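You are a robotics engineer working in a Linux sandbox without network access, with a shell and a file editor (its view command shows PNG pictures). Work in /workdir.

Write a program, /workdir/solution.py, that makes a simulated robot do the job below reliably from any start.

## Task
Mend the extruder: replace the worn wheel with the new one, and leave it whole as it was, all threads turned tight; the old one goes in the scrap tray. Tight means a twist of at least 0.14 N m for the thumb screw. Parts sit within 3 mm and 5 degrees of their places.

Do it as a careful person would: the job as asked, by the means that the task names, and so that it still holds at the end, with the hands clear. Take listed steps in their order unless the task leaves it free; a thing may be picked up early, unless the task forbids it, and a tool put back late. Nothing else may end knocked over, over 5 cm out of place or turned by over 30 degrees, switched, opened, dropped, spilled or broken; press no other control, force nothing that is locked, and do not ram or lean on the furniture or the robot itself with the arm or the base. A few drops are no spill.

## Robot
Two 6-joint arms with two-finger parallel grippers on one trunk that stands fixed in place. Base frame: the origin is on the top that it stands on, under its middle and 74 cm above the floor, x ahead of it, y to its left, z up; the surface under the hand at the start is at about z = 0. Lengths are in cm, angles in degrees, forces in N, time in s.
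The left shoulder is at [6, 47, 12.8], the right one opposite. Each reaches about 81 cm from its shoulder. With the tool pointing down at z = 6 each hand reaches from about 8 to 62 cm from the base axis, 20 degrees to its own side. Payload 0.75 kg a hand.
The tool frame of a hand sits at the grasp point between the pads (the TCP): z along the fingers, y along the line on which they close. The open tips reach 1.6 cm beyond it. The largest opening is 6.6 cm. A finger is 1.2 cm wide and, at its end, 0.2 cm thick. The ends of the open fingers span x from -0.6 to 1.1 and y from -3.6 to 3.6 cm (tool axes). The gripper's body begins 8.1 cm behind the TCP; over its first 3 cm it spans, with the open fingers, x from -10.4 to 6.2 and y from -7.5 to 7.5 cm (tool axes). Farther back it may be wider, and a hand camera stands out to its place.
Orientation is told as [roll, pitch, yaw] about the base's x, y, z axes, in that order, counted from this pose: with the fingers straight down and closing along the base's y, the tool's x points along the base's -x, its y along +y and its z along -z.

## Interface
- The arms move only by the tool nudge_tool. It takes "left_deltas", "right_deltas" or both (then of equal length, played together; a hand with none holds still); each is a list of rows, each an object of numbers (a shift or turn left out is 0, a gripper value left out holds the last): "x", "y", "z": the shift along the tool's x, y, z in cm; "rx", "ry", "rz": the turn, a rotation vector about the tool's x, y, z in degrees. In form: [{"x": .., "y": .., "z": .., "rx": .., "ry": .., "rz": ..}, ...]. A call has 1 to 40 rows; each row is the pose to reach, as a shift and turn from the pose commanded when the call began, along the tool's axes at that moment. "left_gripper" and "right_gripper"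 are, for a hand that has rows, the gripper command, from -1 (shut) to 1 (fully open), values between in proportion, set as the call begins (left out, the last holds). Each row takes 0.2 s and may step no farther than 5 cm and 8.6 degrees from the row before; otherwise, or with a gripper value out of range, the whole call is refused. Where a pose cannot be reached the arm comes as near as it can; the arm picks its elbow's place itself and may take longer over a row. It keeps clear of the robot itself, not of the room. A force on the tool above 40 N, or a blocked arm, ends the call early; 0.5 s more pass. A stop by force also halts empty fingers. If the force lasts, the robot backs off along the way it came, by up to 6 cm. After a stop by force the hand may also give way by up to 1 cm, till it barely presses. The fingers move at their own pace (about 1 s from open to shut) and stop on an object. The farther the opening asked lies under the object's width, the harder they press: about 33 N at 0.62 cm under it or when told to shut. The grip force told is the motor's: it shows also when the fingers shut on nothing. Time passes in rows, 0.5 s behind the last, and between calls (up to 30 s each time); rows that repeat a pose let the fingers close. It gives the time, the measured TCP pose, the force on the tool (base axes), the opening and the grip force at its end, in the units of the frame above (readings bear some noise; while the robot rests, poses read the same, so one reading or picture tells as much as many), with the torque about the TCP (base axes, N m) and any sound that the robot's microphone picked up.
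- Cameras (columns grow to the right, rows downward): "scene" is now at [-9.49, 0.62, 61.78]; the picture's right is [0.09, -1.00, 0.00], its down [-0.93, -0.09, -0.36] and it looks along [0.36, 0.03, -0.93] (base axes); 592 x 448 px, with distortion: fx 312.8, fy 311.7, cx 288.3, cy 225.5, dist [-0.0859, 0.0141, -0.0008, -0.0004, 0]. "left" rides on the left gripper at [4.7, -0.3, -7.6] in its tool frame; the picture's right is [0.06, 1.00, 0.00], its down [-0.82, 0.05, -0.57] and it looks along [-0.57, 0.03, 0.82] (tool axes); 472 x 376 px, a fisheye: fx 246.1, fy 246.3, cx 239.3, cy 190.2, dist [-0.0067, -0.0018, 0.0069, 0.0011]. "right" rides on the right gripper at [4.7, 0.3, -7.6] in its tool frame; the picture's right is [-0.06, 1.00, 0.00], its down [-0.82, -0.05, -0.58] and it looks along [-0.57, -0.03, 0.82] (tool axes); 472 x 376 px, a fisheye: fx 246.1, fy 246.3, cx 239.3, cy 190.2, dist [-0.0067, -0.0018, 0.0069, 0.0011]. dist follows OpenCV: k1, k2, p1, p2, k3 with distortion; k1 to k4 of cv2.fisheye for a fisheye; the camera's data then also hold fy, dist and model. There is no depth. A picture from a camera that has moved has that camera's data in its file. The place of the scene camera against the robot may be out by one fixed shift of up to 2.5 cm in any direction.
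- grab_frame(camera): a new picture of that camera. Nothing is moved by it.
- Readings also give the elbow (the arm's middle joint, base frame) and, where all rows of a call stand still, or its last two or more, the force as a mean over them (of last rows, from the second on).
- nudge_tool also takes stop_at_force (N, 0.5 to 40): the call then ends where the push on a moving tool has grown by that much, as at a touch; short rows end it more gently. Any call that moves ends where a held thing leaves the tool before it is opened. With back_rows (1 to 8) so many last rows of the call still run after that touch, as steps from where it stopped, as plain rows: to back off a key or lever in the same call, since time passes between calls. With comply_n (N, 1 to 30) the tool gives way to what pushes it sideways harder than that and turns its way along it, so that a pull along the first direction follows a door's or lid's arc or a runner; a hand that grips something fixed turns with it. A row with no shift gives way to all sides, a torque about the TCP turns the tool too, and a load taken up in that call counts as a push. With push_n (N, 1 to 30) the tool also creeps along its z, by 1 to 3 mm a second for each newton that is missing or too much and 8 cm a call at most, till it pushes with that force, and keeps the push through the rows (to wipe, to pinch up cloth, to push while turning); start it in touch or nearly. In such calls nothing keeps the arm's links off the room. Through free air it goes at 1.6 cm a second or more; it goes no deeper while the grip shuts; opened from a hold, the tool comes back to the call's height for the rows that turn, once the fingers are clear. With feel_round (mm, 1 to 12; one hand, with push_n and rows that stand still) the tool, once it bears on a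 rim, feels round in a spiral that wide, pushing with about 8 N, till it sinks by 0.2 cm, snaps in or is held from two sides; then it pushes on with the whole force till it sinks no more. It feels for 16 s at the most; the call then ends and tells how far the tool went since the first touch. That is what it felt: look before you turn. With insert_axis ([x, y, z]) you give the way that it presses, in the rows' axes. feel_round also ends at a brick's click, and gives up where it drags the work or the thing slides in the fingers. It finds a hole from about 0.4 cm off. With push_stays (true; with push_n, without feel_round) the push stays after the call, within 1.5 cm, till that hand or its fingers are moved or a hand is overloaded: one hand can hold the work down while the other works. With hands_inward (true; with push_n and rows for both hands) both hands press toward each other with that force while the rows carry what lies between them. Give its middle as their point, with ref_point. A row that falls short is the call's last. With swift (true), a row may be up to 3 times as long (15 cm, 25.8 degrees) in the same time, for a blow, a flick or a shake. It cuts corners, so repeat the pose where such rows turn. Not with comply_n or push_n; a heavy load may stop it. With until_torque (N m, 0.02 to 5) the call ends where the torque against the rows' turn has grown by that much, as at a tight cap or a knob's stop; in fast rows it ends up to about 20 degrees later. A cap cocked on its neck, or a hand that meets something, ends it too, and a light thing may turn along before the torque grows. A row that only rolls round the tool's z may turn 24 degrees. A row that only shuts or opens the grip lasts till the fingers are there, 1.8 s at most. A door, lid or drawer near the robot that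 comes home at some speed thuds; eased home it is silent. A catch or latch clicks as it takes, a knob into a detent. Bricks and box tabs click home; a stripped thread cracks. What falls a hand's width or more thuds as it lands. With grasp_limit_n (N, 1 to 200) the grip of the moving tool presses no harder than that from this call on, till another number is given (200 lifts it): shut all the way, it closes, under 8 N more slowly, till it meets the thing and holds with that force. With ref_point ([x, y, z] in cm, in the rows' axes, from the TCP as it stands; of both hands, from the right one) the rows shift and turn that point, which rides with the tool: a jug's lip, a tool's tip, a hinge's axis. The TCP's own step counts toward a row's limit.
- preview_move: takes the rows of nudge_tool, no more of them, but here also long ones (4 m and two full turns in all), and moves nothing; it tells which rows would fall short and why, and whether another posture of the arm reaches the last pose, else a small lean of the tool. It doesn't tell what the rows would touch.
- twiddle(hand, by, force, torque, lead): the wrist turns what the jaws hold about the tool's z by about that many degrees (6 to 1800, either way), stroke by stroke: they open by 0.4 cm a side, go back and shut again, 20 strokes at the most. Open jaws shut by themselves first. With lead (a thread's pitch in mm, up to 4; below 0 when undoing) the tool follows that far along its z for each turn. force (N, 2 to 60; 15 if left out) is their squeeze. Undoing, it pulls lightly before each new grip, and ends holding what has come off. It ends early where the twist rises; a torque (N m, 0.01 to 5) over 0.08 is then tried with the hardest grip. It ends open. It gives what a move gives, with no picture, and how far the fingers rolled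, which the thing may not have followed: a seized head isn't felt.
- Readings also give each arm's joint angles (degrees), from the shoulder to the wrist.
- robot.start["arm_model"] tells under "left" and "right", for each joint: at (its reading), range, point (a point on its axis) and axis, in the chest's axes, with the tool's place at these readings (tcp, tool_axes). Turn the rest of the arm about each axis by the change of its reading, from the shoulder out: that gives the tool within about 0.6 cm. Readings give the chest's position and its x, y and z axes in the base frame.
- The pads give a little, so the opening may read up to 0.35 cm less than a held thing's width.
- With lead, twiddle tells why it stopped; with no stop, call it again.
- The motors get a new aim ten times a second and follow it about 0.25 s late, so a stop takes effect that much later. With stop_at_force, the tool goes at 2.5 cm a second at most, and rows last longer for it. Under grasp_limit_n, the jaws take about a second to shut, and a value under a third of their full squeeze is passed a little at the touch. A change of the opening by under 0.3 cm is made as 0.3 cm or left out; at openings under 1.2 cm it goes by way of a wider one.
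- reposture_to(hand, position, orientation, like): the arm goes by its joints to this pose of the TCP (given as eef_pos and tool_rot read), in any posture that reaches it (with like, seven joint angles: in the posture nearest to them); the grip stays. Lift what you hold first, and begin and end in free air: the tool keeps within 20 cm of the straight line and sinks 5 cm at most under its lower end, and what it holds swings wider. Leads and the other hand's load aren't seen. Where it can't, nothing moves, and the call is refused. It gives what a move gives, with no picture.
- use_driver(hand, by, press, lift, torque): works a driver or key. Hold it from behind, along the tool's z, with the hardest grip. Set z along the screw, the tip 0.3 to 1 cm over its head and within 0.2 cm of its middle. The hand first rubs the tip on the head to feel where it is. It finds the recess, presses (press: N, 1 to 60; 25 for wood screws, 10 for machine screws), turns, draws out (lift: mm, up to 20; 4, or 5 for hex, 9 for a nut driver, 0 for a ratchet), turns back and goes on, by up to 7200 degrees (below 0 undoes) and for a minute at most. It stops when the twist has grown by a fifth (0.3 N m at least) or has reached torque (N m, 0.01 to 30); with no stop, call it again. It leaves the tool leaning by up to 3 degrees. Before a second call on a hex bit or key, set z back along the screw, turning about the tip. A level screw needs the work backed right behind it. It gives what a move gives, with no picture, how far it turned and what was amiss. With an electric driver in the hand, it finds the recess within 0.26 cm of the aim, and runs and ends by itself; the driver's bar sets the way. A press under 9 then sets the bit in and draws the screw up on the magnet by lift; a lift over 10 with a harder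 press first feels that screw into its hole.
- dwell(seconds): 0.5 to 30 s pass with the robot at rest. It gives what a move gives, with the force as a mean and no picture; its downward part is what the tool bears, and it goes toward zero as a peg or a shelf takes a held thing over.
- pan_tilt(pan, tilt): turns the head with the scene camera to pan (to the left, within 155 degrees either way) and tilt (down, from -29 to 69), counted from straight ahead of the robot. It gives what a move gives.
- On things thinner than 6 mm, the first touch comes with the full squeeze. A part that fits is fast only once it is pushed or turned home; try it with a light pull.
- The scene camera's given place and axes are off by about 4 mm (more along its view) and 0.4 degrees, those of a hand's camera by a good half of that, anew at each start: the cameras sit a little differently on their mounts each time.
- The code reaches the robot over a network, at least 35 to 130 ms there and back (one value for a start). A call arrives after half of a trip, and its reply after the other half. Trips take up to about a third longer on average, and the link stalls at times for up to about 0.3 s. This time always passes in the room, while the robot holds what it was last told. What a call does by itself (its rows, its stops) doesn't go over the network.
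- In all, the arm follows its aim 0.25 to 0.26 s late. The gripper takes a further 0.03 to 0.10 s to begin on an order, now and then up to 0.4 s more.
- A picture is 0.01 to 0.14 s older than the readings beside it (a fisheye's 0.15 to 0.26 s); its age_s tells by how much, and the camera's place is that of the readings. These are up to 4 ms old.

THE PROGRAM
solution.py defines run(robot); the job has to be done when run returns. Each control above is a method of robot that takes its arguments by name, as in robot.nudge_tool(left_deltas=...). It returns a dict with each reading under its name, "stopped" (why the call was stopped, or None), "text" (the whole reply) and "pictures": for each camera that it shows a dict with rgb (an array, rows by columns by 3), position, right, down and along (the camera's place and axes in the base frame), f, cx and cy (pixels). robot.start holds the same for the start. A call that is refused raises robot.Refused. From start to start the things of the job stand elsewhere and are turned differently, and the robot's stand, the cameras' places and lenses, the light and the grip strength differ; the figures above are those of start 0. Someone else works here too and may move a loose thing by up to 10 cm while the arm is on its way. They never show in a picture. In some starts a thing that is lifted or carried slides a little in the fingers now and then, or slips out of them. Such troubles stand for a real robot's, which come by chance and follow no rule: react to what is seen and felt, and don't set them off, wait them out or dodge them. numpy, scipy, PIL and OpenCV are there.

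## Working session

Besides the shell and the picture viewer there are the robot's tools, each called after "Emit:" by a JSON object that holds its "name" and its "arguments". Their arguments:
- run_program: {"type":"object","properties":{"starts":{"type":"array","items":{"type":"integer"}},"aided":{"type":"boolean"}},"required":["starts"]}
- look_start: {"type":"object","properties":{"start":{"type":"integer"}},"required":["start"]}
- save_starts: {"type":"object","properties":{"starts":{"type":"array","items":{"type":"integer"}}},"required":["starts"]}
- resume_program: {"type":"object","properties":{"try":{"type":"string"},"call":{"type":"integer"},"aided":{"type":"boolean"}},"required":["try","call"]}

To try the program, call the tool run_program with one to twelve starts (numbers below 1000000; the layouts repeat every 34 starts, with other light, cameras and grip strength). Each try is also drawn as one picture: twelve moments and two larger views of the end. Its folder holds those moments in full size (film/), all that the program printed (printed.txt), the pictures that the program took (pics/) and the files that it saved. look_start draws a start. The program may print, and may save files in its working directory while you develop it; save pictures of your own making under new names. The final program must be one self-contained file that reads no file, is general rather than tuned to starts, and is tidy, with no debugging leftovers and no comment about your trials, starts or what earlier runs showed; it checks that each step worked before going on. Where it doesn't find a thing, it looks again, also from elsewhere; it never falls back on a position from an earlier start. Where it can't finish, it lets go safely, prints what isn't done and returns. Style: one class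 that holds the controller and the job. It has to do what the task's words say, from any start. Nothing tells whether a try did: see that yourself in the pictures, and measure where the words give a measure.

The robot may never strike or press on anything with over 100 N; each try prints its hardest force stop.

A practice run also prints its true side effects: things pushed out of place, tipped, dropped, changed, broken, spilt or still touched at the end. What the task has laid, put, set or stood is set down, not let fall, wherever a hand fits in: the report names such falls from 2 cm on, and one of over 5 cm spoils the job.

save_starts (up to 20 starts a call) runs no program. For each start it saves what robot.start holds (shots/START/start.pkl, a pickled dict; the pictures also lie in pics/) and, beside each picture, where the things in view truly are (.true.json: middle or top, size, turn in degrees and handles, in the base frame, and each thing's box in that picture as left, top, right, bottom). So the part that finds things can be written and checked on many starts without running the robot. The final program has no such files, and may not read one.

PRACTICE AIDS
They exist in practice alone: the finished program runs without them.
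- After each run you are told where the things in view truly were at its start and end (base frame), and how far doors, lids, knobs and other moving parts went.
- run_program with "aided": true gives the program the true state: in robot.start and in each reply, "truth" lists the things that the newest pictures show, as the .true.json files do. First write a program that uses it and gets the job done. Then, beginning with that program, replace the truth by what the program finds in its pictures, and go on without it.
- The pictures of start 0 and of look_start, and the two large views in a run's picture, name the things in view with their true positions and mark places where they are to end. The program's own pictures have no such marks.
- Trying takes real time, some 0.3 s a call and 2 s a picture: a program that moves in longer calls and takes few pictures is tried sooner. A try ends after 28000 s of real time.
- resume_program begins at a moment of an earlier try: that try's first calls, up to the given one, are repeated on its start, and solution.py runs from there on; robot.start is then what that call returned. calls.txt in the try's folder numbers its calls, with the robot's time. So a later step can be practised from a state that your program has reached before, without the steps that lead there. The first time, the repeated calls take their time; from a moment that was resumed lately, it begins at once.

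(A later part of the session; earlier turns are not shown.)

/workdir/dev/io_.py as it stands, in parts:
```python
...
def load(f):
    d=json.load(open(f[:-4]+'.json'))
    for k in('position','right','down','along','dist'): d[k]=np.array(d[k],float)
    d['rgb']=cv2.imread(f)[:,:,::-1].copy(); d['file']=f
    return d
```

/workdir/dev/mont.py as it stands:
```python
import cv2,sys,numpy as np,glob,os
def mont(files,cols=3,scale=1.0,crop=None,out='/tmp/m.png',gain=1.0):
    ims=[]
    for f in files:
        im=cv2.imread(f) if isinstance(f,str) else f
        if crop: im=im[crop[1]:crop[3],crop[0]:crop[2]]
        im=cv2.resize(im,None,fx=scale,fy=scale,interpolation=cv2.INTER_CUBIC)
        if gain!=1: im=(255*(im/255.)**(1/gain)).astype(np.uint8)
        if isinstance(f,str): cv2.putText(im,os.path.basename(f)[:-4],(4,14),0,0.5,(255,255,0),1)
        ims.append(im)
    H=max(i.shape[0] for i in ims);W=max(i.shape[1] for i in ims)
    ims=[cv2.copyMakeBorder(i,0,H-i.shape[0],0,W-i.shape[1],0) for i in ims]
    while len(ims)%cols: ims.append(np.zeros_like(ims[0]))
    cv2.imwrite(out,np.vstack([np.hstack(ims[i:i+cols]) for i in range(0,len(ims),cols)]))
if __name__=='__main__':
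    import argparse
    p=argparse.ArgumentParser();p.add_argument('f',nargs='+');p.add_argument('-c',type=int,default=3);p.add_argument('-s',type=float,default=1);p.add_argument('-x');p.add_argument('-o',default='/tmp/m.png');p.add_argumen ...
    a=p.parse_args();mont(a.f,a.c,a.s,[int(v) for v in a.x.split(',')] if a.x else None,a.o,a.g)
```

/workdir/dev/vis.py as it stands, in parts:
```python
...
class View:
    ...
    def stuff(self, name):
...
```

View /tmp/m.png

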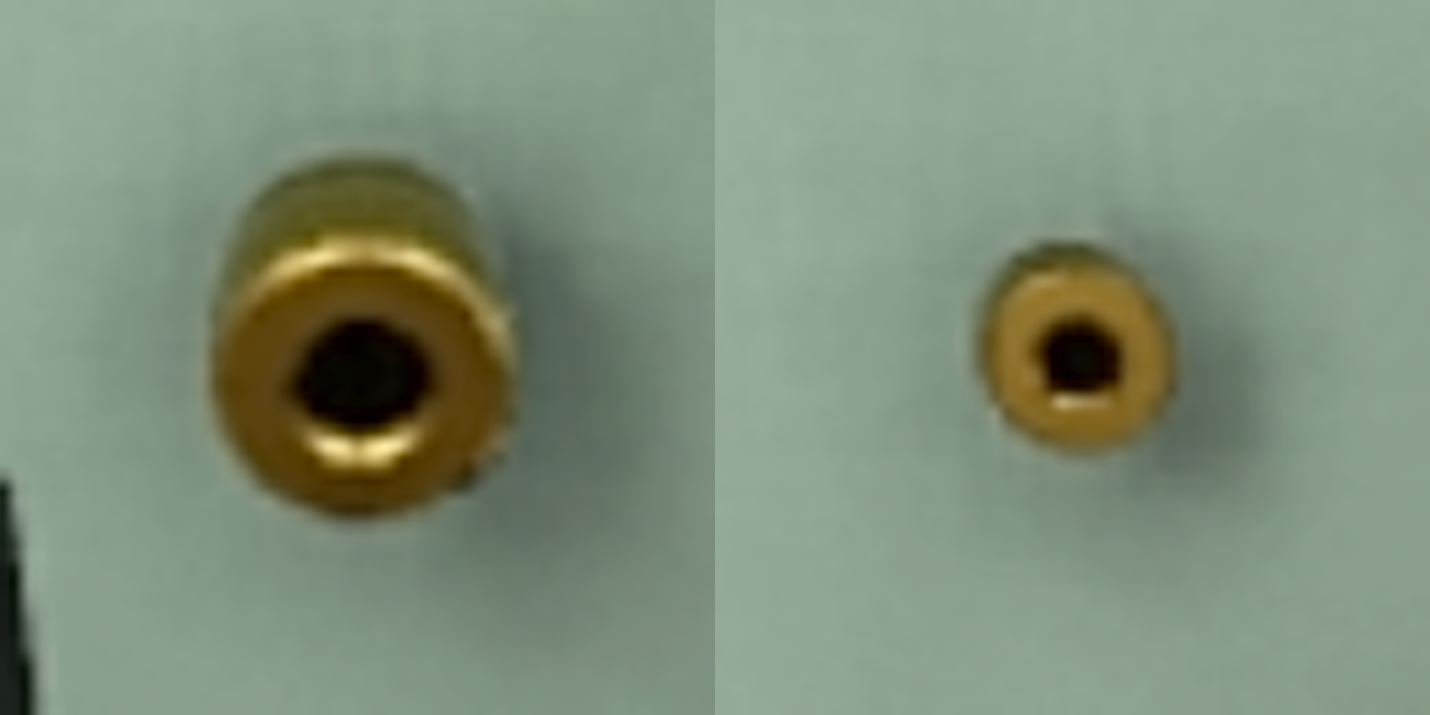

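```bash
cd /workdir; cat > dev/part_vision.py <<'E'
"""Mends the extruder: the worn wheel goes to the scrap tray and the new one onto the shaft.

Lengths are in cm and angles in degrees. Poses are 4 x 4 matrices. The joint readings are some
degrees off the truth, so the hand's pose is taken from the extruder's outline in its camera.
"""
from types import SimpleNamespace

import cv2
import numpy as np
from scipy.spatial.transform import Rotation

# ---------------------------------------------------------------- poses

DOWN = np.diag([-1.0, 1.0, -1.0, 1.0])


def pose(position=(0, 0, 0), turn=(0, 0, 0)):
    """A pose from a position and a rotation vector."""
    out = np.eye(4)
    out[:3, :3] = Rotation.from_rotvec(turn, degrees=True).as_matrix()
    out[:3, 3] = position
    return out


def level(position, yaw=0.0):
    return pose(position, (0, 0, yaw))


def inv(frame):
    return np.linalg.inv(frame)


def carry(frame, points):
    return np.asarray(points, float) @ frame[:3, :3].T + frame[:3, 3]


def turn_of(frame):
    return Rotation.from_matrix(frame[:3, :3]).as_rotvec(degrees=True)


def yaw_of(frame):
    return np.degrees(np.arctan2(-frame[0, 1], frame[1, 1]))


def wrap(angle, period=360.0):
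    return (angle + period / 2) % period - period / 2


def gap(goal, frame):
    """Shift and turn, in the base's axes, that take a frame to the goal."""
    return np.r_[goal[:3, 3] - frame[:3, 3], turn_of(goal @ inv(frame))]


def moved(frame, change):
    """The frame shifted and turned about its own origin, in the base's axes."""
    out = pose(turn=change[3:]) @ frame
    out[:3, 3] = frame[:3, 3] + change[:3]
    return out


def raised(frame, height):
    return pose((0, 0, height)) @ frame


# ---------------------------------------------------------------- shapes

def prism(x, y, half_x, half_y, radius, foot, top, stuff=None):
    """An upright solid with rounded corners. Its outline is looked for if it has a stuff."""
    return SimpleNamespace(x=x, y=y, half_x=half_x, half_y=half_y, radius=radius,
                           foot=foot, top=top, stuff=stuff, edges=None)


def rod(x, y, radius, foot, top, stuff=None):
    return prism(x, y, radius, radius, radius, foot, top, stuff)


def hole(x, y, radius, height):
    return rod(x, y, radius, height, height, "dark")


def finger_corners(width, reach):
    """The outline of a finger's end in the tool frame: outer back, tip, tip, inner back."""
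    front, rear = np.array([0.935, width / 2, 1.57]), np.array([-0.11, width / 2, 1.57])
    return np.array([front + reach * np.array([0.148, 0.63, -1]), front,
                     rear, rear + reach * np.array([-0.371, 0.107, -1])])


def finger_model(width):
    lines = []
    for mirror in ((1, 1, 1), (1, -1, 1)):
        corners = finger_corners(width, 1.5) * mirror
        for a, b, outward in zip(corners, corners[1:], np.array([(1, 0, 1), (0, -1, 0), (0, -1, 0)]) * mirror):
            points = a + (b - a) * np.linspace(0.15, 0.85, 9)[:, None]
            lines.append((points, np.tile(b - a, (9, 1)), np.tile(outward, (9, 1))))
    return [SimpleNamespace(edges=[np.vstack(c) for c in zip(*lines)], stuff="dark", foot=0, top=0)]


def footprint(solid, step=0.2):
    """Points round a solid's ground plan, and their normals."""
    points, normals = [], []
    inner = np.array([solid.half_x, solid.half_y]) - solid.radius
    for k, (corner, side) in enumerate(zip(((1, 1), (-1, 1), (-1, -1), (1, -1)),
                                           np.array([(0, 1), (-1, 0), (0, -1), (1, 0)]))):
        n = max(4, int(solid.radius * np.pi / 2 / step))
        angle = (k + (np.arange(n) + 0.5) / n) * np.pi / 2
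        arc = np.c_[np.cos(angle), np.sin(angle)]
        length = 2 * inner[k % 2]
        n = int(length / step)
        along = (np.arange(n)[:, None] + 0.5) / max(n, 1) * length * (-side[1], side[0])
        points += [corner * inner + solid.radius * arc, corner * inner + solid.radius * side + along]
        normals += [arc, np.tile(side, (n, 1))]
    return np.vstack(points) + (solid.x, solid.y), np.vstack(normals)


def contour(solid, eye):
    """Points on a solid's outline as seen from the eye, with tangents and outward directions."""
    if solid.edges:
        return solid.edges
    xy, normal = footprint(solid)
    facing = ((eye[:2] - xy) * normal).sum(1) > 0
    normal, up = np.c_[normal, np.zeros(len(xy))], np.array([0, 0, 1.0])
    return (np.c_[xy, np.where(facing, solid.foot, solid.top)], np.cross(up, normal),
            np.where(facing[:, None], normal - up, normal + up))


def plan_distance(solid, x, y):
    """How far points lie outside a solid's ground plan."""
    dx = np.abs(x - solid.x) - solid.half_x + solid.radius
    dy = np.abs(y - solid.y) - solid.half_y + solid.radius
    return np.hypot(np.maximum(dx, 0), np.maximum(dy, 0)) - solid.radius


def hidden(points, eye, solids, margin=0.05):
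    """Which points have one of the solids between them and the eye."""
    out = np.zeros(len(points), bool)
    ray = eye - points
    rise = np.where(np.abs(ray[:, 2]) < 1e-6, 1e-6, ray[:, 2])
    for solid in solids:
        if solid.top > solid.foot:
            a, b = (solid.foot - points[:, 2]) / rise, (solid.top - points[:, 2]) / rise
            near, far = np.maximum(np.minimum(a, b), 0.006), np.minimum(np.maximum(a, b), 1)
            t = near[:, None] + (far - near)[:, None] * np.linspace(0, 1, 9)
            distance = plan_distance(solid, points[:, :1] + ray[:, :1] * t, points[:, 1:2] + ray[:, 1:2] * t)
            out |= (far > near) & (distance.min(1) < margin)
    return out


# ---------------------------------------------------------------- pictures

def ramp(value, low, high):
    return np.clip((value - low) / (high - low), 0, 1)


def develop(picture):
    """A picture's camera pose, its colours balanced on the green top, and a map for each stuff."""
    camera = pose(picture["position"])
    axes = np.c_[picture["right"], picture["down"], picture["along"]]
    camera[:3, :3] = Rotation.from_matrix(axes).as_matrix()
    rgb = np.asarray(picture["rgb"], np.float32)
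    r, g, b = cv2.split(cv2.blur(rgb, (5, 5)))
    green = (g > 1.04 * np.maximum(r, b)) & (g < 1.6 * np.minimum(r, b)) & (g > 60)
    if green.sum() > 500:
        rgb = rgb * np.float32([118, 140, 113] / np.array([np.median(c[green]) for c in (r, g, b)]))
    r, g, b = cv2.split(cv2.GaussianBlur(rgb, (0, 0), 0.6) + 6)
    u, v, light = np.log(r / g), np.log(b / g), np.maximum(np.maximum(r, g), b)
    lit = ramp(light, 35, 50)
    maps = dict(
        green=ramp(-u, 0.05, 0.11) * ramp(-v, 0.06, 0.13) * ramp(v, -0.5, -0.4) * lit,
        yellow=ramp(-v, 0.45, 0.7) * ramp(-u, -0.45, -0.32) * ramp(u, -0.1, 0.0) * lit,
        wood=ramp(u, -0.03, 0.08) * ramp(-u, -0.55, -0.42) * ramp(v, -0.8, -0.55) * ramp(-v, 0.05, 0.15) * lit,
        purple=ramp(v, 0.12, 0.35) * ramp(u, -0.02, 0.1) * ramp(v - u, -0.05, 0.05) * ramp(light, 28, 42),
        red=ramp(u, 0.45, 0.8) * ramp(u - v, 0.3, 0.5) * ramp(v, -0.6, -0.4) * lit,
        brass=ramp(-v, 0.35, 0.6) * ramp(-u - v, -0.1, 0.1) * ramp(light, 25, 40),
        white=ramp(-np.hypot(u, v), -0.22, -0.1) * ramp(light, 110, 160),
        dark=-np.log(r + g + b) / 0.7)
    return SimpleNamespace(lens=picture, camera=camera, rgb=rgb, blind=np.zeros(rgb.shape[:2], np.float32),
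                           maps={name: np.float32(image) for name, image in maps.items()})


def project(view, points):
    """Pixels of points that are given in the camera's frame."""
    lens, k = view.lens, view.lens["dist"]
    x, y, z = np.atleast_2d(points).T
    if lens["model"] == "fisheye":
        r = np.hypot(x, y) + 1e-9
        a = np.arctan2(r, z)
        scale = a * (1 + k[0] * a**2 + k[1] * a**4 + k[2] * a**6 + k[3] * a**8) / r
        x, y = x * scale, y * scale
    else:
        x, y = x / np.maximum(z, 1e-3), y / np.maximum(z, 1e-3)
        s = np.minimum(x * x + y * y, 2.5)
        scale = 1 + k[0] * s + k[1] * s**2 + k[4] * s**3
        x, y = (x * scale + 2 * k[2] * x * y + k[3] * (s + 2 * x * x),
                y * scale + 2 * k[3] * x * y + k[2] * (s + 2 * y * y))
    return np.c_[lens["f"] * x + lens["cx"], lens["fy"] * y + lens["cy"]]


def sample(image, pixels, outside=0):
    pixels = np.asarray(pixels, np.float32)
    return cv2.remap(image, pixels[..., 0], pixels[..., 1], cv2.INTER_LINEAR, borderValue=outside)


def mask_fingers(view, mount, width):
    """Marks the part of a hand camera's picture that the fingers fill."""
    height, breadth = view.blind.shape
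    for mirror in ((1, 1, 1), (1, -1, 1)):
        corners = finger_corners(width - 0.1, 3.5) * mirror
        outline = project(view, carry(inv(mount), corners))
        border = 0 if outline[0, 0] < outline[1, 0] else breadth
        polygon = np.vstack([(border, outline[0, 1] - 8), outline, (outline[3, 0], height), (border, height)])
        cv2.fillPoly(view.blind, [np.int32(polygon.round())], 1)
    view.blind = cv2.dilate(view.blind, np.ones((5, 5)))


def silhouette(view, model, frame, others=()):
    """The visible outline of a model at a pose in the camera's frame."""
    eye = inv(frame)[:3, 3]
    rows = []
    for solid in model:
        if solid.stuff:
            points, tangent, outward = contour(solid, eye)
            keep = ~hidden(points, eye, [other for other in model if other is not solid])
            for other, place in others:
                change = inv(place) @ frame
                keep &= ~hidden(carry(change, points), carry(change, eye), other, 0.12)
            rows.append((points[keep], tangent[keep], outward[keep], np.full(keep.sum(), solid.stuff)))
    points, tangent, outward, stuffs = (np.concatenate(column) for column in zip(*rows))
    pixel = project(view, carry(frame, points))
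    along = project(view, carry(frame, points + 0.01 * tangent)) - pixel
    away = project(view, carry(frame, points + 0.01 * outward)) - pixel
    normal = np.c_[along[:, 1], -along[:, 0]] / (np.linalg.norm(along, axis=1)[:, None] + 1e-9)
    normal *= np.sign((away * normal).sum(1))[:, None]
    keep = (pixel > 4).all(1) & (pixel < np.array(view.blind.shape[::-1]) - 5).all(1)
    keep[keep] = view.blind[tuple(pixel[keep].astype(int).T[::-1])] == 0
    return points[keep], pixel[keep], normal[keep], stuffs[keep]


def find_edges(view, pixel, normal, stuffs, reach):
    """How far along each normal the stuff ends, and whether that edge is clear."""
    steps = np.arange(-reach - 3.5, reach + 3.6, 0.5)
    line = pixel[:, None] + normal[:, None] * steps[:, None]
    inside = np.zeros(line.shape[:2], np.float32)
    for name in set(stuffs):
        inside[stuffs == name] = sample(view.maps[name], line[stuffs == name])
    drop = cv2.filter2D(inside, -1, np.float32([[1] * 5 + [0] * 3 + [-1] * 5]) / 5)
    slope = np.linalg.norm(np.gradient(sample(view.rgb, line), axis=1), axis=2)
    score = drop * (1 + 0.3 * np.minimum(slope / 15, 1)) * (1 - 0.3 * (steps / (reach + 1)) ** 2)
    score[(np.abs(steps) > reach) | (sample(view.blind, line) > 0)] = -1
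    best = score.argmax(1)
    offset, fine = steps[best], np.arange(-3, 3.1, 0.5)
    for _ in range(2):
        colour = sample(view.rgb, pixel[:, None] + normal[:, None] * (offset[:, None] + fine)[..., None])
        contrast = colour[:, :3].mean(1) - colour[:, -3:].mean(1)
        weight = np.maximum(-np.einsum("nkc,nc->nk", np.diff(colour, axis=1), contrast), 0) ** 2
        offset = offset + (weight * (fine[1:] - 0.25)).sum(1) / (weight.sum(1) + 1e-9)
    clear = (drop[np.arange(len(best)), best] > 0.45) & (score.max(1) > 0)
    return offset, clear & (np.linalg.norm(contrast, axis=1) > 14)


def best_shift(view, pixel, normal, stuffs, reach):
    """The shift in the picture that lays an outline best on its stuffs."""
    grid = np.mgrid[-reach:reach + 1:2, -reach:reach + 1:2].reshape(2, -1).T
    total = np.zeros(len(grid))
    for name in set(stuffs):
        image = cv2.GaussianBlur(view.maps[name], (0, 0), 1.5)
        at, out = grid[:, None] + pixel[stuffs == name], 3 * normal[stuffs == name]
        total += (np.clip(sample(image, at - out) - sample(image, at + out), -1, 1)
                  * (1 - sample(view.blind, at + out, 1))).sum(1)
    return grid[total.argmax()]


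def fit(view, model, frame, pivot, spread, search=0, others=()):
    """Lays a model's outline on the picture, moving it about the pivot within a prior spread.

    All poses are in the camera's frame. Gives the pose and the share and number of points that fit.
    """
    spread = np.maximum(spread, 1e-5)

    def place(x):
        return pivot @ pose(x[:3], x[3:]) @ inv(pivot) @ frame

    x = np.zeros(6)
    for reach in ([search] if search > 8 else []) + [8, 5, 3, 2, 2][0 if search else 1:]:
        points, pixel, normal, stuffs = silhouette(view, model, place(x), others)
        if len(points) < 8:
            return SimpleNamespace(frame=frame, share=0.0, count=0)
        if reach > 8:
            offset, clear = normal @ best_shift(view, pixel, normal, stuffs, reach), True
        else:
            offset, clear = find_edges(view, pixel, normal, stuffs, reach)
        slopes = 1e3 * np.stack([((project(view, carry(place(x + 1e-3 * e), points)) - pixel) * normal).sum(1)
                                 for e in np.eye(6)], 1)
        step = np.zeros(6)
        for scale in (1.0, 0.6, 0.35, 0.25):
            miss = (offset - slopes @ step) / max(scale * reach, 0.5)
            weight = clear / (1 + miss**2) ** 2 / np.clip(reach / 2, 1, 4) ** 2
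            step = np.linalg.solve(slopes.T @ (slopes * weight[:, None]) + np.diag(spread**-2),
                                   slopes.T @ (weight * offset) - x / spread**2)
        x = x + step
    close = clear & (np.abs(offset - slopes @ step) < 1)
    return SimpleNamespace(frame=place(x), share=close.mean(), count=int(close.sum()))
E
cat > dev/dbg.py <<'E'
import cv2,numpy as np,pickle,sys
sys.path.insert(0,'/workdir/dev')
from part_vision import *
from mont import mont
np.set_printoptions(precision=2,suppress=True,linewidth=170)
def draw(v,items,s=3,gain=1.2):
    im=cv2.resize(np.asarray(v.lens['rgb'])[:,:,::-1],None,fx=s,fy=s,interpolation=cv2.INTER_CUBIC)
    im=(255*(im/255.)**(1/gain)).astype(np.uint8)
    b=cv2.resize(v.blind,None,fx=s,fy=s)>.5; im[b]=im[b]*.8+(40,0,0)
    for it in items:
        model,frame=it[:2]
        pts,pixel,normal,st=silhouette(v,model,frame,it[2] if len(it)>2 else ())
        if len(pts)<2: continue
        offset,good=find_edges(v,pixel,normal,st,2)
        for p,n,o,g in zip(pixel,normal,offset,good):
            q=lambda a:tuple(int(round(t)) for t in (a+.5)*s-.5)
            c=g and abs(o)<1
            cv2.circle(im,q(p),1,(0,255,0) if c else ((0,0,255) if g else (255,0,0)),-1)
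            if g and not c: cv2.line(im,q(p),q(p+n*o),(0,0,255),1)
    return im
def readpose(o,h='right'):
    T=pose(o[h+'_eef_pos']); T[:3,:3]=Rotation.from_euler('xyz',o[h+'_tool_rot'],degrees=True).as_matrix(); return T@DOWN
def logviews(run):
    out=[];last=None
    for i,l in enumerate(pickle.load(open('/workdir/runs/%s/log.pkl'%run,'rb'))):
        if 'right_eef_pos' in l['out']: last=l['out']
        if 'pic' in l and last is not None: out.append((i+1,develop(l['pic']),last,l))
    return out
E
cat > dev/t8.py <<'E'
from dbg import *
import time
ims=[]
for i,v,o,l in logviews('011_start1'):
    m=inv(readpose(o))@v.camera; w=o['right_gripper_width']
    t=time.time(); r=fit(v,finger_model(w),inv(m),inv(m),(.4,.4,.4,0,0,0),search=16)
    m2=inv(r.frame); print(i,w,(m2-m)[:3,3],r.share,r.count,time.time()-t)
    im=draw(v,[(finger_model(w),r.frame)],2); mask_fingers(v,m2,w); ims.append(draw(v,[],1))
mont(ims,4)
E
cd dev; python3 t8.py
```

```text
2 2.68 [-0.05 -0.39 -0.06] 0.7962962962962963 43 0.007661104202270508
7 2.68 [-0.07 -0.35 -0.11] 0.7592592592592593 41 0.00698542594909668
13 2.68 [-0.04 -0.38 -0.08] 0.8518518518518519 46 0.007132530212402344
19 2.63 [-0.03 -0.37 -0.11] 0.9074074074074074 49 0.007315397262573242
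21 1.33 [-0.03 -0.38 -0.09] 0.6111111111111112 33 0.007576465606689453
28 1.33 [-0.03 -0.35 -0.11] 0.6296296296296297 34 0.007037162780761719
31 1.33 [-0.03 -0.36 -0.09] 0.7037037037037037 38 0.007257223129272461
33 1.33 [-0.04 -0.38 -0.09] 0.6666666666666666 36 0.007222175598144531
40 3.02 [-0.03 -0.36 -0.1 ] 1.0 54 0.00747370719909668
43 3.02 [-0.03 -0.39 -0.09] 1.0 54 0.007041454315185547
45 3.02 [-0.04 -0.39 -0.08] 1.0 54 0.009943962097167969
```

View /tmp/m.png

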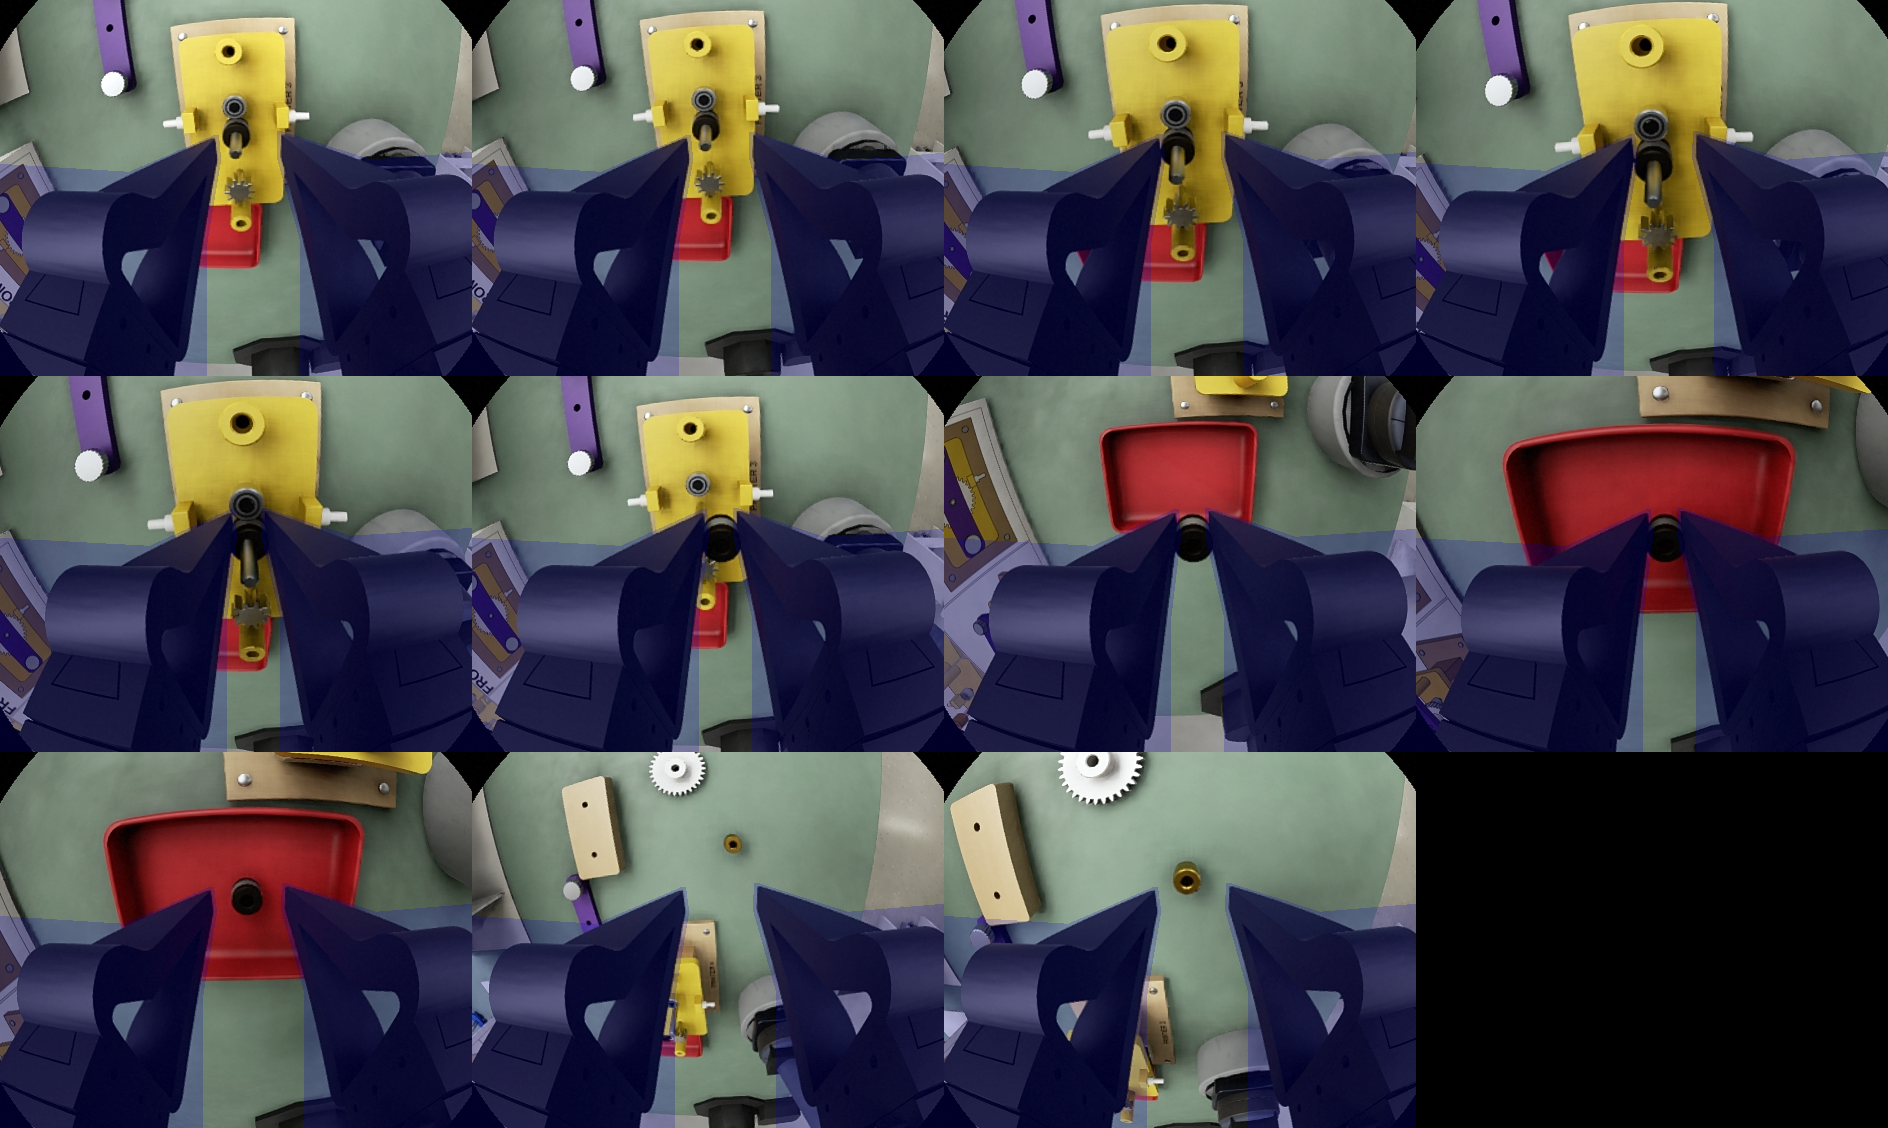

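```bash
cd /workdir; sed -i 's/corners = finger_corners(width - 0.1, 3.5) \* mirror/corners = finger_corners(width - 0.1, 5.5) * mirror/; s/(border, outline\[0, 1\] - 8)/(border, outline[0, 1] - 4)/' dev/part_vision.py
cat > dev/part_arm.py <<'E'
from part_vision import *

# ---------------------------------------------------------------- the things

POST = 4.6
BODY = [prism(0, 0, 4.5, 7.0, 0.05, 0, 0.7, "wood"), prism(0, 0, 2.914, 5.62, 0.6, 4.55, 5.4, "yellow"),
        prism(0, 0, 2.2, 5.2, 0.3, 0.7, 4.55), prism(0, 0, 4.3, 1.35, 0.1, 5.4, 6.6), rod(0, 0, 0.27, 5.4, 9.25),
        rod(0, POST, 0.6, 5.4, 8.7), rod(0, -POST, 0.6, 5.4, 8.7), hole(0, POST, 0.27, 8.7), hole(0, -POST, 0.27, 8.7)]
WHEEL = [rod(0, 0, 0.7, 0.08, 1.52, "brass"), hole(0, 0, 0.3, 1.52)]
GEAR = [rod(0, 0, 2.4, 0, 0.6, "white"), rod(0, 0, 0.9, 0.6, 1.6), hole(0, 0, 0.3, 1.6)]
BRIDGE = [prism(0, 0, 1.2, 5.6, 0.6, 0, 0.8, "purple"), hole(0, 0, 0.32, 0.8),
          rod(0, POST, 1.1, 0.8, 2.6), rod(0, -POST, 1.1, 0.8, 2.6)]

SLACK = np.array([(-0.2, -2.75, -1.0, -0.4, -0.5, -0.4), (0.2, 0.3, 0.4, 0.4, 0.5, 0.4)])
SURE_SLACK = np.array([(9, -2.0, -0.55, 9, -0.2, 9), (-9, -0.25, 0.1, -9, 0.2, -9)])
JOINT_STEP = np.array([0.03, 0.12, 0.06, 0.06, 0.06, 0.15])


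class Arm:
    def __init__(self, robot):
        self.robot = robot
        self.now = robot.start
        self.arm = robot.start["arm_model"]["right"]
        self.shoulder = np.array(self.arm["point"][0][:2])
        self.aim = self.read()
        self.error = np.zeros(6)
        self.mount = None

    def call(self, name, **arguments):
        reply = getattr(self.robot, name)(**arguments)
        if "right_eef_pos" in reply:
            self.now = reply
        return reply

    def read(self, hand="right"):
        frame = pose(self.now[hand + "_eef_pos"])
        frame[:3, :3] = Rotation.from_euler("xyz", self.now[hand + "_tool_rot"], degrees=True).as_matrix()
        return frame @ DOWN

    def bearing(self, frame):
        x, y = frame[:2, 3] - self.shoulder
        return np.degrees(np.arctan2(y, x))

    def swing(self, frame):
        return np.kron(np.eye(2), level(0, self.bearing(frame))[:3, :3])

    def tool(self):
        read = self.read()
        return moved(read, self.swing(read) @ self.error)

    def width(self):
        return self.now["right_gripper_width"]

    def force(self):
        return np.array(self.now.get("right_mean force", self.now["right_contact_force"]))

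    def jacobian(self):
        frame, lines = np.eye(4), []
        for at, angle, point, axis in zip(self.arm["at"], self.now["right_joint angles"],
                                          np.array(self.arm["point"]), np.array(self.arm["axis"])):
            if axis.any():
                lines.append((carry(frame, point), frame[:3, :3] @ axis))
                frame = frame @ pose(point, axis * (angle - at)) @ pose(-point)
        tcp = carry(frame, self.arm["tcp"])
        return np.array([np.r_[np.radians(np.cross(axis, tcp - point)), axis] for point, axis in lines]).T

    def path(self, aim, pace):
        """Rows that lead straight to an aim, rolling the way that keeps the wrist within its range."""
        change = inv(self.aim) @ aim
        wrist = self.now["right_joint angles"][-1] + self.bearing(aim) - self.bearing(self.aim)
        roll = wrap(wrist + yaw_of(change)) - wrist
        lean = turn_of(change @ level(0, -roll))
        n = int(max(np.linalg.norm(change[:3, 3]) / pace, np.hypot(np.linalg.norm(lean), roll) / 8)) + 1
        return [pose(change[:3, 3] * s, lean * s) @ level(0, roll * s) for s in np.arange(1, n + 1) / n]

    @staticmethod
    def rows(path):
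        return [dict(zip(("x", "y", "z", "rx", "ry", "rz"), np.r_[p[:3, 3], turn_of(p)].tolist())) for p in path]

    def play(self, path, opening=None, **options):
        if opening is not None:
            options["right_gripper"] = float(np.clip(opening / 3.3 - 1, -1, 1))
        while path:
            head, path = path[:40], path[40:]
            reply = self.call("nudge_tool", right_deltas=self.rows(head), **options)
            self.aim = self.aim @ head[-1]
            path = [inv(head[-1]) @ p for p in path]
        return reply

    def steer(self, aim, pace=3.0, rest=1, **options):
        path = self.path(aim, pace)
        return self.play(path + path[-1:] * rest, **options)

    def go(self, goal, **options):
        return self.steer(moved(goal, np.r_[0, 0, 0.4, 0, 0, 0] - self.swing(goal) @ self.error), **options)

    def shift(self, vector, **options):
        return self.steer(pose(vector) @ self.aim, **options)

    def step(self, change, **options):
        """Moves the tool by a small change, taking up the slack of joints that have to turn back."""
        jacobian = self.jacobian()
        wanted = np.linalg.solve(jacobian, change)
        slack = np.clip(np.linalg.solve(jacobian, gap(self.aim, self.read())), *SLACK)
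        self.aim = moved(self.read(), jacobian @ slack)
        taken = np.where(wanted > 0, np.maximum(SURE_SLACK[1] - slack, 0), np.minimum(SURE_SLACK[0] - slack, 0))
        taken[np.abs(wanted) < JOINT_STEP] = 0
        return self.steer(moved(self.aim, change + jacobian @ taken), **options)

    def settle(self, goal, tolerance=0.06, tries=6, **options):
        for _ in range(tries):
            miss = gap(goal, self.tool())
            if (np.abs(miss) < tolerance * np.array([1, 1, 2.5, 10, 10, 10])).all():
                break
            self.step(miss, pace=1.5, **options)
        return gap(goal, self.tool())

    def grip(self, opening):
        return self.play([np.eye(4)], opening)

    def look(self):
        view = develop(self.call("grab_frame", camera="right")["pictures"]["right"])
        if self.mount is None:
            given = inv(inv(self.read()) @ view.camera)
            found = fit(view, finger_model(self.width()), given, given, (0.4, 0.4, 0.4, 0, 0, 0), search=16)
            self.mount = inv(found.frame)
        mask_fingers(view, self.mount, self.width())
        view.camera = self.tool() @ self.mount
        return view

    def orient(self, view, model, others=(), search=12):
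        """Takes the hand's true pose from the extruder's outline."""
        others = [(shape, inv(view.camera) @ place) for shape, place in others]
        found = fit(view, model, inv(view.camera) @ self.extruder, inv(self.mount), (1, 1, 1, 3, 3, 3), search, others)
        if found.share > 0.45 and found.count > 60:
            view.camera = self.extruder @ inv(found.frame)
            self.error = self.swing(self.read()).T @ gap(view.camera @ inv(self.mount), self.read())
        return found
E
cat > dev/devkit.py <<'E'
import pickle,sys,numpy as np
from part_vision import *
np.set_printoptions(precision=2,suppress=True,linewidth=170)
def hand(p,yaw=0): return level(p,yaw)@DOWN
class Dev:
    def boot(s,robot,state=None):
        s.robot=robot; s.now=robot.start; s.log=[]
        if state: s.__dict__.update(pickle.load(open(state,'rb')))
    def call(s,name,**k):
        o=getattr(s.robot,name)(**k)
        if 'right_eef_pos' in o: s.now=o
        s.log.append(dict(name=name,args=k,cmd=s.aim.copy(),error=s.error.copy(),mount=s.mount,out={a:b for a,b in o.items() if a!='pictures'}))
        if name=='grab_frame': s.log[-1]['pic']=dict(o['pictures'][k['camera']])
        return o
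    def state(s,tag=''):
        pickle.dump({k:v for k,v in s.__dict__.items() if k not in('robot','log','now')},open('state%d.pkl'%len(s.log),'wb')); print('STATE',len(s.log),tag)
    def save(s): pickle.dump(s.log,open('log.pkl','wb'))
    def show(s,tag=''):
        o=s.now; T=s.tool()
        print('%3d %-8s t %.1f'%(len(s.log),tag,o['t']),T[:3,3],turn_of(level(0,-yaw_of(T@DOWN))@T@DOWN)[:2],'%.1f'%yaw_of(T@DOWN),'F',s.force(),'T',o['right_torque'],'w',o['right_gripper_width'],o['right_grasp_force'],o['stopped'] or '')
    def brief(s): print('    TXT',[l for l in s.now['text'].split('\n') if not l.startswith(('left','chest','head','right_','t:','right joints'))])
    def truth(s,*names):
        for l in s.log[::-1]:
            if 'truth' in l['out']:
                print('    TRUTH',[(t['name'],t['centre'],t['yaw'],t['tilt']) for t in l['out']['truth'] if any(n in t['name'] for n in names) and 'centre' in t]); break
E
cat > solution.py <<'E'
import sys,time; sys.path.insert(0,'/workdir/dev')
from part_arm import *
from devkit import *
class X(Dev,Arm):
    def __init__(s): pass
def run(robot):
  a=X(); a.boot(robot); a.arm=pickle.load(open('/workdir/shots/1/start.pkl','rb'))['arm_model']['right']; a.shoulder=np.array([6,-47.])
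  a.aim=pickle.load(open('/workdir/runs/011_start1/state45.pkl','rb'))['cmd']; a.mount=None; a.extruder=level((12,-6,0))
  a.error=np.zeros(6); a.error=a.swing(a.extruder).T@np.array([.25,.45,-.45,-.8,-3.65,1.2])
  try:
    v=a.look(); print(a.mount[:3,3])
    W=level((5.5,-21,0),90)
    def see(W,spread=(1,1,.3,0,0,0),search=20):
        v=a.look(); F=inv(v.camera)@W; r=fit(v,WHEEL,F,F,spread,search); W=v.camera@r.frame
        print('  wheel',W[:3,3],r.share,r.count,'in hand',(inv(a.tool())@W)[:3,3],turn_of(inv(a.tool()@DOWN)@W)); return W
    W=see(W)
    G=pose((.3,0,2.1))@DOWN
    print(a.settle(raised(W@G,1.6),tolerance=.1)); a.show('hover'); W=see(W)
    print(a.settle(W@G)); a.show('down'); W=see(W)
    a.grip(0); a.show('shut'); W=see(W,(.3,.3,.1,0,0,0),8); held=inv(a.tool())@W
    a.shift((0,0,4)); W=see(a.tool()@held,(.3,.3,.1,0,0,0),8); held=inv(a.tool())@W; a.truth('new')
    a.go(hand((5.5,-21,15),90)); a.go(hand((12,-6,14),90))
    for k in range(2):
        v=a.look(); r=a.orient(v,BODY,[(WHEEL,a.tool()@held)]); print('  orient',r.share,r.count,a.error)
        goal=level((12,-6,9.25+(1,.35)[k]),90)@inv(held)
        print(a.settle(goal,tolerance=.04)); a.show('over')
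    v=a.look(); r=a.orient(v,BODY,[(WHEEL,a.tool()@held)]); print('  orient',r.share,r.count,a.error,(a.tool()@held)[:3,3]); a.truth('new')
    a.held=held; a.state()
    for k in range(10):
        z=(a.tool()@held)[2,3]
        a.step(gap(level((12,-6,z-.4),90)@inv(held),a.tool()),rest=2); a.show('down'); print('     ',(a.tool()@held)[:3,3])
        if a.force()[2]>7: break
    a.look(); a.truth('new'); a.state()
  finally: a.save()
E
```

```text
(no output)
```

Emit:
{"name": "resume_program", "arguments": {"try": "011_start1", "call": 238, "aided": true}}

```text
start 1: the program ran to its end; ended at 344 s after 48 calls; force stops 12, the hardest at 62 N; side effects: ex worn is still touched; picture: runs/012_start1/film.png
truly, at the start (base frame, cm): new wheel middle [5.5, -21.0, 0.8], turned 63.0 degrees; reduction gear middle [12.0, -6.0, 7.8], turned -90.0 degrees; extruder bridge middle [12.0, -6.0, 9.1], turned -90.0 degrees; thumb screw middle [12.0, -1.4, 9.6], turned -90.0 degrees; thumb screw middle [12.0, -10.6, 9.6], turned -90.0 degrees; scrap top [16.5, 5.8, 0.4], turned 177.0 degrees; leaflet middle [42.1, -32.0, 13.3], turned 90.0 degrees; screw block middle [18.0, -24.0, 0.9], turned -90.0 degrees; leaflet middle [41.5, 16.1, 13.3], turned -84.0 degrees
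truly, at the end (base frame, cm): new wheel middle [5.5, -21.0, 0.8], turned 63.0 degrees; reduction gear middle [9.8, -28.0, 0.8], turned -88.0 degrees; extruder bridge middle [21.4, -14.1, 0.4], turned -89.0 degrees; thumb screw middle [21.2, -9.5, 1.3], turned -149.0 degrees; thumb screw middle [21.3, -18.6, 1.3], turned -135.0 degrees; worn wheel middle [22.9, 16.1, 12.5], turned -121.0 degrees; scrap top [16.1, 5.5, 0.4], turned 180.0 degrees; scrap tray middle [16.1, 5.5, 1.3], turned 180.0 degrees; leaflet middle [41.5, 16.1, 13.3], turned -84.0 degrees; screw block middle [18.0, -24.0, 0.9], turned -90.0 degrees
 the commanded pose is now the measured one
  wheel [  5.5 -21.    0. ] 0.0 0 in hand [25.64 -0.39 -4.58] [ 0.7  21.21 26.07]
 17 shut     t 320.1 [16.53  2.12  4.79] [  3.99 -20.65] 64.4 F [-0.35 -1.75 -0.67] T [0.03, -0.02, -0.02] w 1.33 32.5 
  wheel [  5.5 -21.    0. ] 0.0 0 in hand [25.65 -0.4  -4.57] [ 0.7  21.21 26.07]
  wheel [  5.19 -22.22   3.1 ] 0.0 0 in hand [25.65 -0.4  -4.57] [ 0.7  21.21 26.07]
    TRUTH [('new wheel', [5.5, -21.0, 0.8], 63.0, 0)]
  orient 0.0 0 [ 0.48 -0.18 -0.45 -3.73  0.26  1.2 ]
[-1.11  2.4   0.89  1.13 -0.44 -0.4 ]
 29 over     t 331.1 [24.14 14.72 14.15] [  3.9  -19.44] 64.7 F [ 0.8 -0.1  0.7] T [-0.09, 0.02, 0.0] w 1.33 33.3 
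  orient 0.0 0 [ 0.48 -0.18 -0.45 -3.73  0.26  1.2 ]
[-0.55  1.87  0.43  0.49 -0.    0.09]
 36 over     t 336.1 [23.57 15.25 13.96] [  3.78 -20.21] 64.2 F [0.8 0.5 0. ] T [-0.12, -0.01, -0.05] w 1.33 33.2 
  orient 0.0 0 [ 0.48 -0.18 -0.45 -3.73  0.26  1.2 ] [12.51 -7.89  9.37]
    TRUTH [('new wheel', [5.5, -21.0, 0.8], 63.0, 0)]
STATE 37 
 38 down     t 337.1 [23.54 15.3  13.96] [  3.87 -20.32] 64.3 F [ 0.9 -1.1 -0.9] T [-0.09, -0.01, 0.01] w 1.33 33.0 
      [12.49 -7.84  9.32]
 39 down     t 337.9 [23.48 15.35 13.98] [  3.87 -20.42] 64.3 F [ 0.9 -1.2 -0.5] T [-0.11, 0.04, 0.01] w 1.33 32.7 
      [12.44 -7.79  9.3 ]
 40 down     t 338.7 [23.43 15.39 13.96] [  3.96 -20.42] 64.3 F [-0.6 -0.7  0.9] T [-0.12, 0.04, 0.01] w 1.33 32.9 
      [12.4  -7.75  9.27]
 41 down     t 339.5 [23.35 15.4  13.97] [  3.96 -20.43] 64.3 F [-0.4 -0.9  0.6] T [-0.13, 0.04, 0.05] w 1.33 33.0 
      [12.32 -7.74  9.28]
 42 down     t 340.3 [23.24 15.54 13.95] [  4.04 -20.65] 64.3 F [-0.7  0.6 -0.1] T [-0.08, 0.02, 0.01] w 1.33 32.7 
      [12.19 -7.57  9.16]
 43 down     t 341.1 [23.21 15.55 13.94] [  4.04 -20.64] 64.4 F [ 0.  -0.2  0.9] T [-0.09, 0.06, -0.02] w 1.33 33.1 
      [12.2  -7.58  9.16]
 44 down     t 341.9 [23.2  15.58 13.94] [  4.04 -20.74] 64.4 F [0.8 1.1 0.5] T [-0.12, 0.01, 0.03] w 1.33 33.6 
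      [12.19 -7.55  9.11]
 45 down     t 342.7 [23.09 15.63 13.92] [  4.04 -20.75] 64.4 F [ 0.5 -0.6  1.2] T [-0.08, 0.06, 0.03] w 1.33 33.4 
      [12.08 -7.5   9.09]
 46 down     t 343.5 [23.08 15.65 13.92] [  4.04 -20.75] 64.4 F [ 0.2 -0.5  0.9] T [-0.13, 0.07, 0.03] w 1.33 33.5 
      [12.07 -7.48  9.09]
 47 down     t 344.3 [23.06 15.66 13.91] [  4.04 -20.75] 64.4 F [ 0.7 -0.2  1.1] T [-0.09, 0.09, -0.02] w 1.33 33.2 
      [12.05 -7.47  9.08]
    TRUTH [('new wheel', [5.5, -21.0, 0.8], 63.0, 0)]
STATE 48
```

```bash
cd /workdir; tail -14 runs/011_start1/calls.txt | cut -c1-150; tail -3 runs/010_start1/calls.txt | cut -c1-150; head -8 runs/012_start1/printed.txt | cut -c1-400; grep -n . runs/011_start1/calls.txt | sed -n '185,200p' | cut -c1-120
```

```text
234 301.0 s nudge_tool
235 301.1 s grab_frame
236 302.3 s nudge_tool
237 303.5 s nudge_tool
238 304.8 s nudge_tool
239 305.9 s nudge_tool
240 306.9 s nudge_tool
241 308.4 s nudge_tool
242 308.4 s grab_frame
243 310.1 s nudge_tool
244 313.1 s nudge_tool
245 313.2 s grab_frame
246 315.0 s nudge_tool
247 315.1 s grab_frame
191 267.0 s grab_frame
192 269.6 s nudge_tool
193 269.7 s grab_frame
[ 4.69 -0.1  -7.67]
  wheel [  5.5 -21.    0. ] 0.0 0 in hand [26.73 10.41  3.1 ] [-0.27 -0.59  0.11]
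[-10.26 -23.11  -0.42 -13.26   2.01  13.5 ]
  8 hover    t 312.2 [15.76  2.41  4.12] [ -0.43 -13.37] 76.4 F [ 0.3 -0.7 -0.9] T [-0.04, -0.01, -0.09] w 1.33 32.9 stopped in row 3 (right hand): the force on the tool passed its limit at 45 N (the readings are from after the stop); the commanded pose is now the measured one
  wheel [  5.5 -21.    0. ] 0.0 0 in hand [25.43  4.49 -1.84] [ 2.01 13.26 13.5 ]
[-11.03 -22.81  -2.68 -21.21   0.7   26.07]
 15 down     t 319.2 [16.53  2.11  4.78] [  3.99 -20.65] 64.4 F [-1.  -2.1 -0.6] T [0.05, -0.01, -0.08] w 1.33 32.7 stopped in row 3 (right hand): the force on the tool passed its limit at 45 N (the readings are from after the stop); the commanded pose is now the measured one
  wheel [  5.5 -21.    0. ] 0.0 0 in hand [25.64 -0.39 -4.58] [ 0.7  21.21 26.07]
185:185 258.1 s grab_frame
186:186 260.9 s nudge_tool
187:187 261.0 s grab_frame
188:188 264.1 s nudge_tool
189:189 264.2 s grab_frame
190:190 266.9 s nudge_tool
191:191 267.0 s grab_frame
192:192 269.6 s nudge_tool
193:193 269.7 s grab_frame
194:194 271.6 s nudge_tool
195:195 271.7 s grab_frame
196:196 272.9 s nudge_tool
197:197 273.9 s nudge_tool
198:198 274.9 s nudge_tool
199:199 275.9 s nudge_tool
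200:200 276.0 s grab_frame
```

Emit:
{"name": "resume_program", "arguments": {"try": "011_start1", "call": 247, "aided": true}}

```text
start 1: the program ran to its end; ended at 341 s after 31 calls; force stops 0; side effects: ex wheel is still touched; picture: runs/013_start1/film.png
truly, at the start (base frame, cm): new wheel middle [5.5, -21.0, 0.8], turned 63.0 degrees; reduction gear middle [12.0, -6.0, 7.8], turned -90.0 degrees; extruder bridge middle [12.0, -6.0, 9.1], turned -90.0 degrees; thumb screw middle [12.0, -1.4, 9.6], turned -90.0 degrees; thumb screw middle [12.0, -10.6, 9.6], turned -90.0 degrees; scrap top [16.5, 5.8, 0.4], turned 177.0 degrees; leaflet middle [42.1, -32.0, 13.3], turned 90.0 degrees; screw block middle [18.0, -24.0, 0.9], turned -90.0 degrees; leaflet middle [41.5, 16.1, 13.3], turned -84.0 degrees
truly, at the end (base frame, cm): new wheel middle [12.0, -6.0, 8.8], turned 59.0 degrees; reduction gear middle [9.8, -28.0, 0.8], turned -88.0 degrees; extruder bridge middle [21.4, -14.1, 0.4], turned -89.0 degrees; thumb screw middle [21.2, -9.5, 1.3], turned -149.0 degrees; thumb screw middle [21.3, -18.6, 1.3], turned -135.0 degrees; worn wheel middle [15.9, 5.8, 1.2], turned -92.0 degrees; scrap top [16.5, 5.8, 0.4], turned 177.0 degrees; scrap tray middle [16.5, 5.8, 1.3], turned 177.0 degrees; screw block middle [18.0, -24.0, 0.9], turned -90.0 degrees; leaflet middle [41.5, 16.1, 13.3], turned -84.0 degrees; leaflet middle [42.1, -32.0, 13.3], turned 90.0 degrees
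[ 4.69 -0.11 -7.66]
  wheel [  5.25 -21.1    0.26] 0.9166666666666666 33 in hand [ 0.05 -0.23  6.06] [ 0.24  0.65 -0.04]
[ 0.05  0.03  0.15 -0.01 -0.16 -0.1 ]
  3 hover    t 316.5 [  5.2  -20.83   3.81] [ 0.16 -0.01] 90.1 F [-0.2  0.4  2.4] T [-0.14, 0.0, 0.01] w 3.02 0.1 
  wheel [  5.28 -21.14   0.35] 0.8888888888888888 32 in hand [ 0.31 -0.09  3.46] [-0.16  0.01 -0.1 ]
[ 0.06 -0.02  0.13 -0.01 -0.16 -0.  ]
  5 down     t 317.7 [  5.22 -20.82   2.32] [ 0.16 -0.01] 90.0 F [ 0.2 -0.4  1.9] T [-0.12, -0.02, 0.01] w 3.02 0.0 
  wheel [  5.32 -21.14   0.35] 0.8888888888888888 32 in hand [ 0.32 -0.11  1.96] [-0.16  0.01 -0.  ]
  7 shut     t 319.0 [  5.22 -20.83   2.31] [ 0.16 -0.03] 89.7 F [-0.07  0.08  4.53] T [0.0, -0.02, 0.01] w 1.37 32.9 
  wheel [  5.24 -21.12   0.34] 0.7037037037037037 19 in hand [ 0.29 -0.02  1.97] [-0.16  0.03  0.3 ]
  wheel [  5.23 -21.82   3.37] 0.4074074074074074 11 in hand [ 0.28 -0.02  1.98] [-0.16  0.03  0.3 ]
    TRUTH [('new wheel', [5.5, -21.7, 3.8], 62.0, 2)]
  orient 0.9955947136563876 226 [ 0.48 -0.23 -0.42 -3.86  0.22  1.05]
[ 0.01  0.08  0.05  0.13  0.07 -0.06]
 19 over     t 330.6 [11.97 -5.8  12.18] [0.09 0.1 ] 89.8 F [ 0.2 -0.3 -2.9] T [0.1, -0.02, -0.01] w 1.37 32.9 
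  orient 0.9866071428571429 221 [ 0.42 -0.23 -0.52 -3.8   0.36  1.21]
[-0.14  0.11  0.08  0.35 -0.01  0.18]
 26 over     t 337.0 [12.13 -5.83 11.5 ] [0.17 0.32] 89.5 F [-1.1 -1.9  0.6] T [0.1, -0.01, -0.01] w 1.33 32.7 
  orient 0.9955156950672646 222 [ 0.46 -0.2  -0.45 -3.79  0.28  1.28] [12.12 -6.08  9.59]
    TRUTH [('new wheel', [12.1, -5.9, 10.0], 59.0, 5)]
STATE 27 
 28 down     t 338.4 [11.99 -5.83 11.  ] [0.27 0.24] 89.6 F [-0.13  0.2   1.62] T [-0.13, 0.07, 0.0] w 1.33 33.1 
      [12.   -6.12  9.02]
 29 down     t 339.6 [11.97 -5.83 10.6 ] [-0.03  0.14] 89.7 F [-0.47 -1.08  5.1 ] T [-0.1, 0.07, -0.01] w 1.33 32.5 
      [11.99 -6.12  8.62]
 30 down     t 340.8 [11.97 -5.89 10.37] [-0.03  0.04] 89.7 F [-0.05 -3.36  7.42] T [-0.15, 0.03, -0.02] w 1.33 33.0 
      [11.99 -6.18  8.39]
    TRUTH [('new wheel', [12.0, -6.0, 8.8], 59.0, 4)]
STATE 31
```

```bash
cd /workdir; python3 dev/mont.py runs/013_start1/pics/*_right.png -c 4 -s 3 -x 170,70,325,230 -g 1.3
```

```text
(no output)
```

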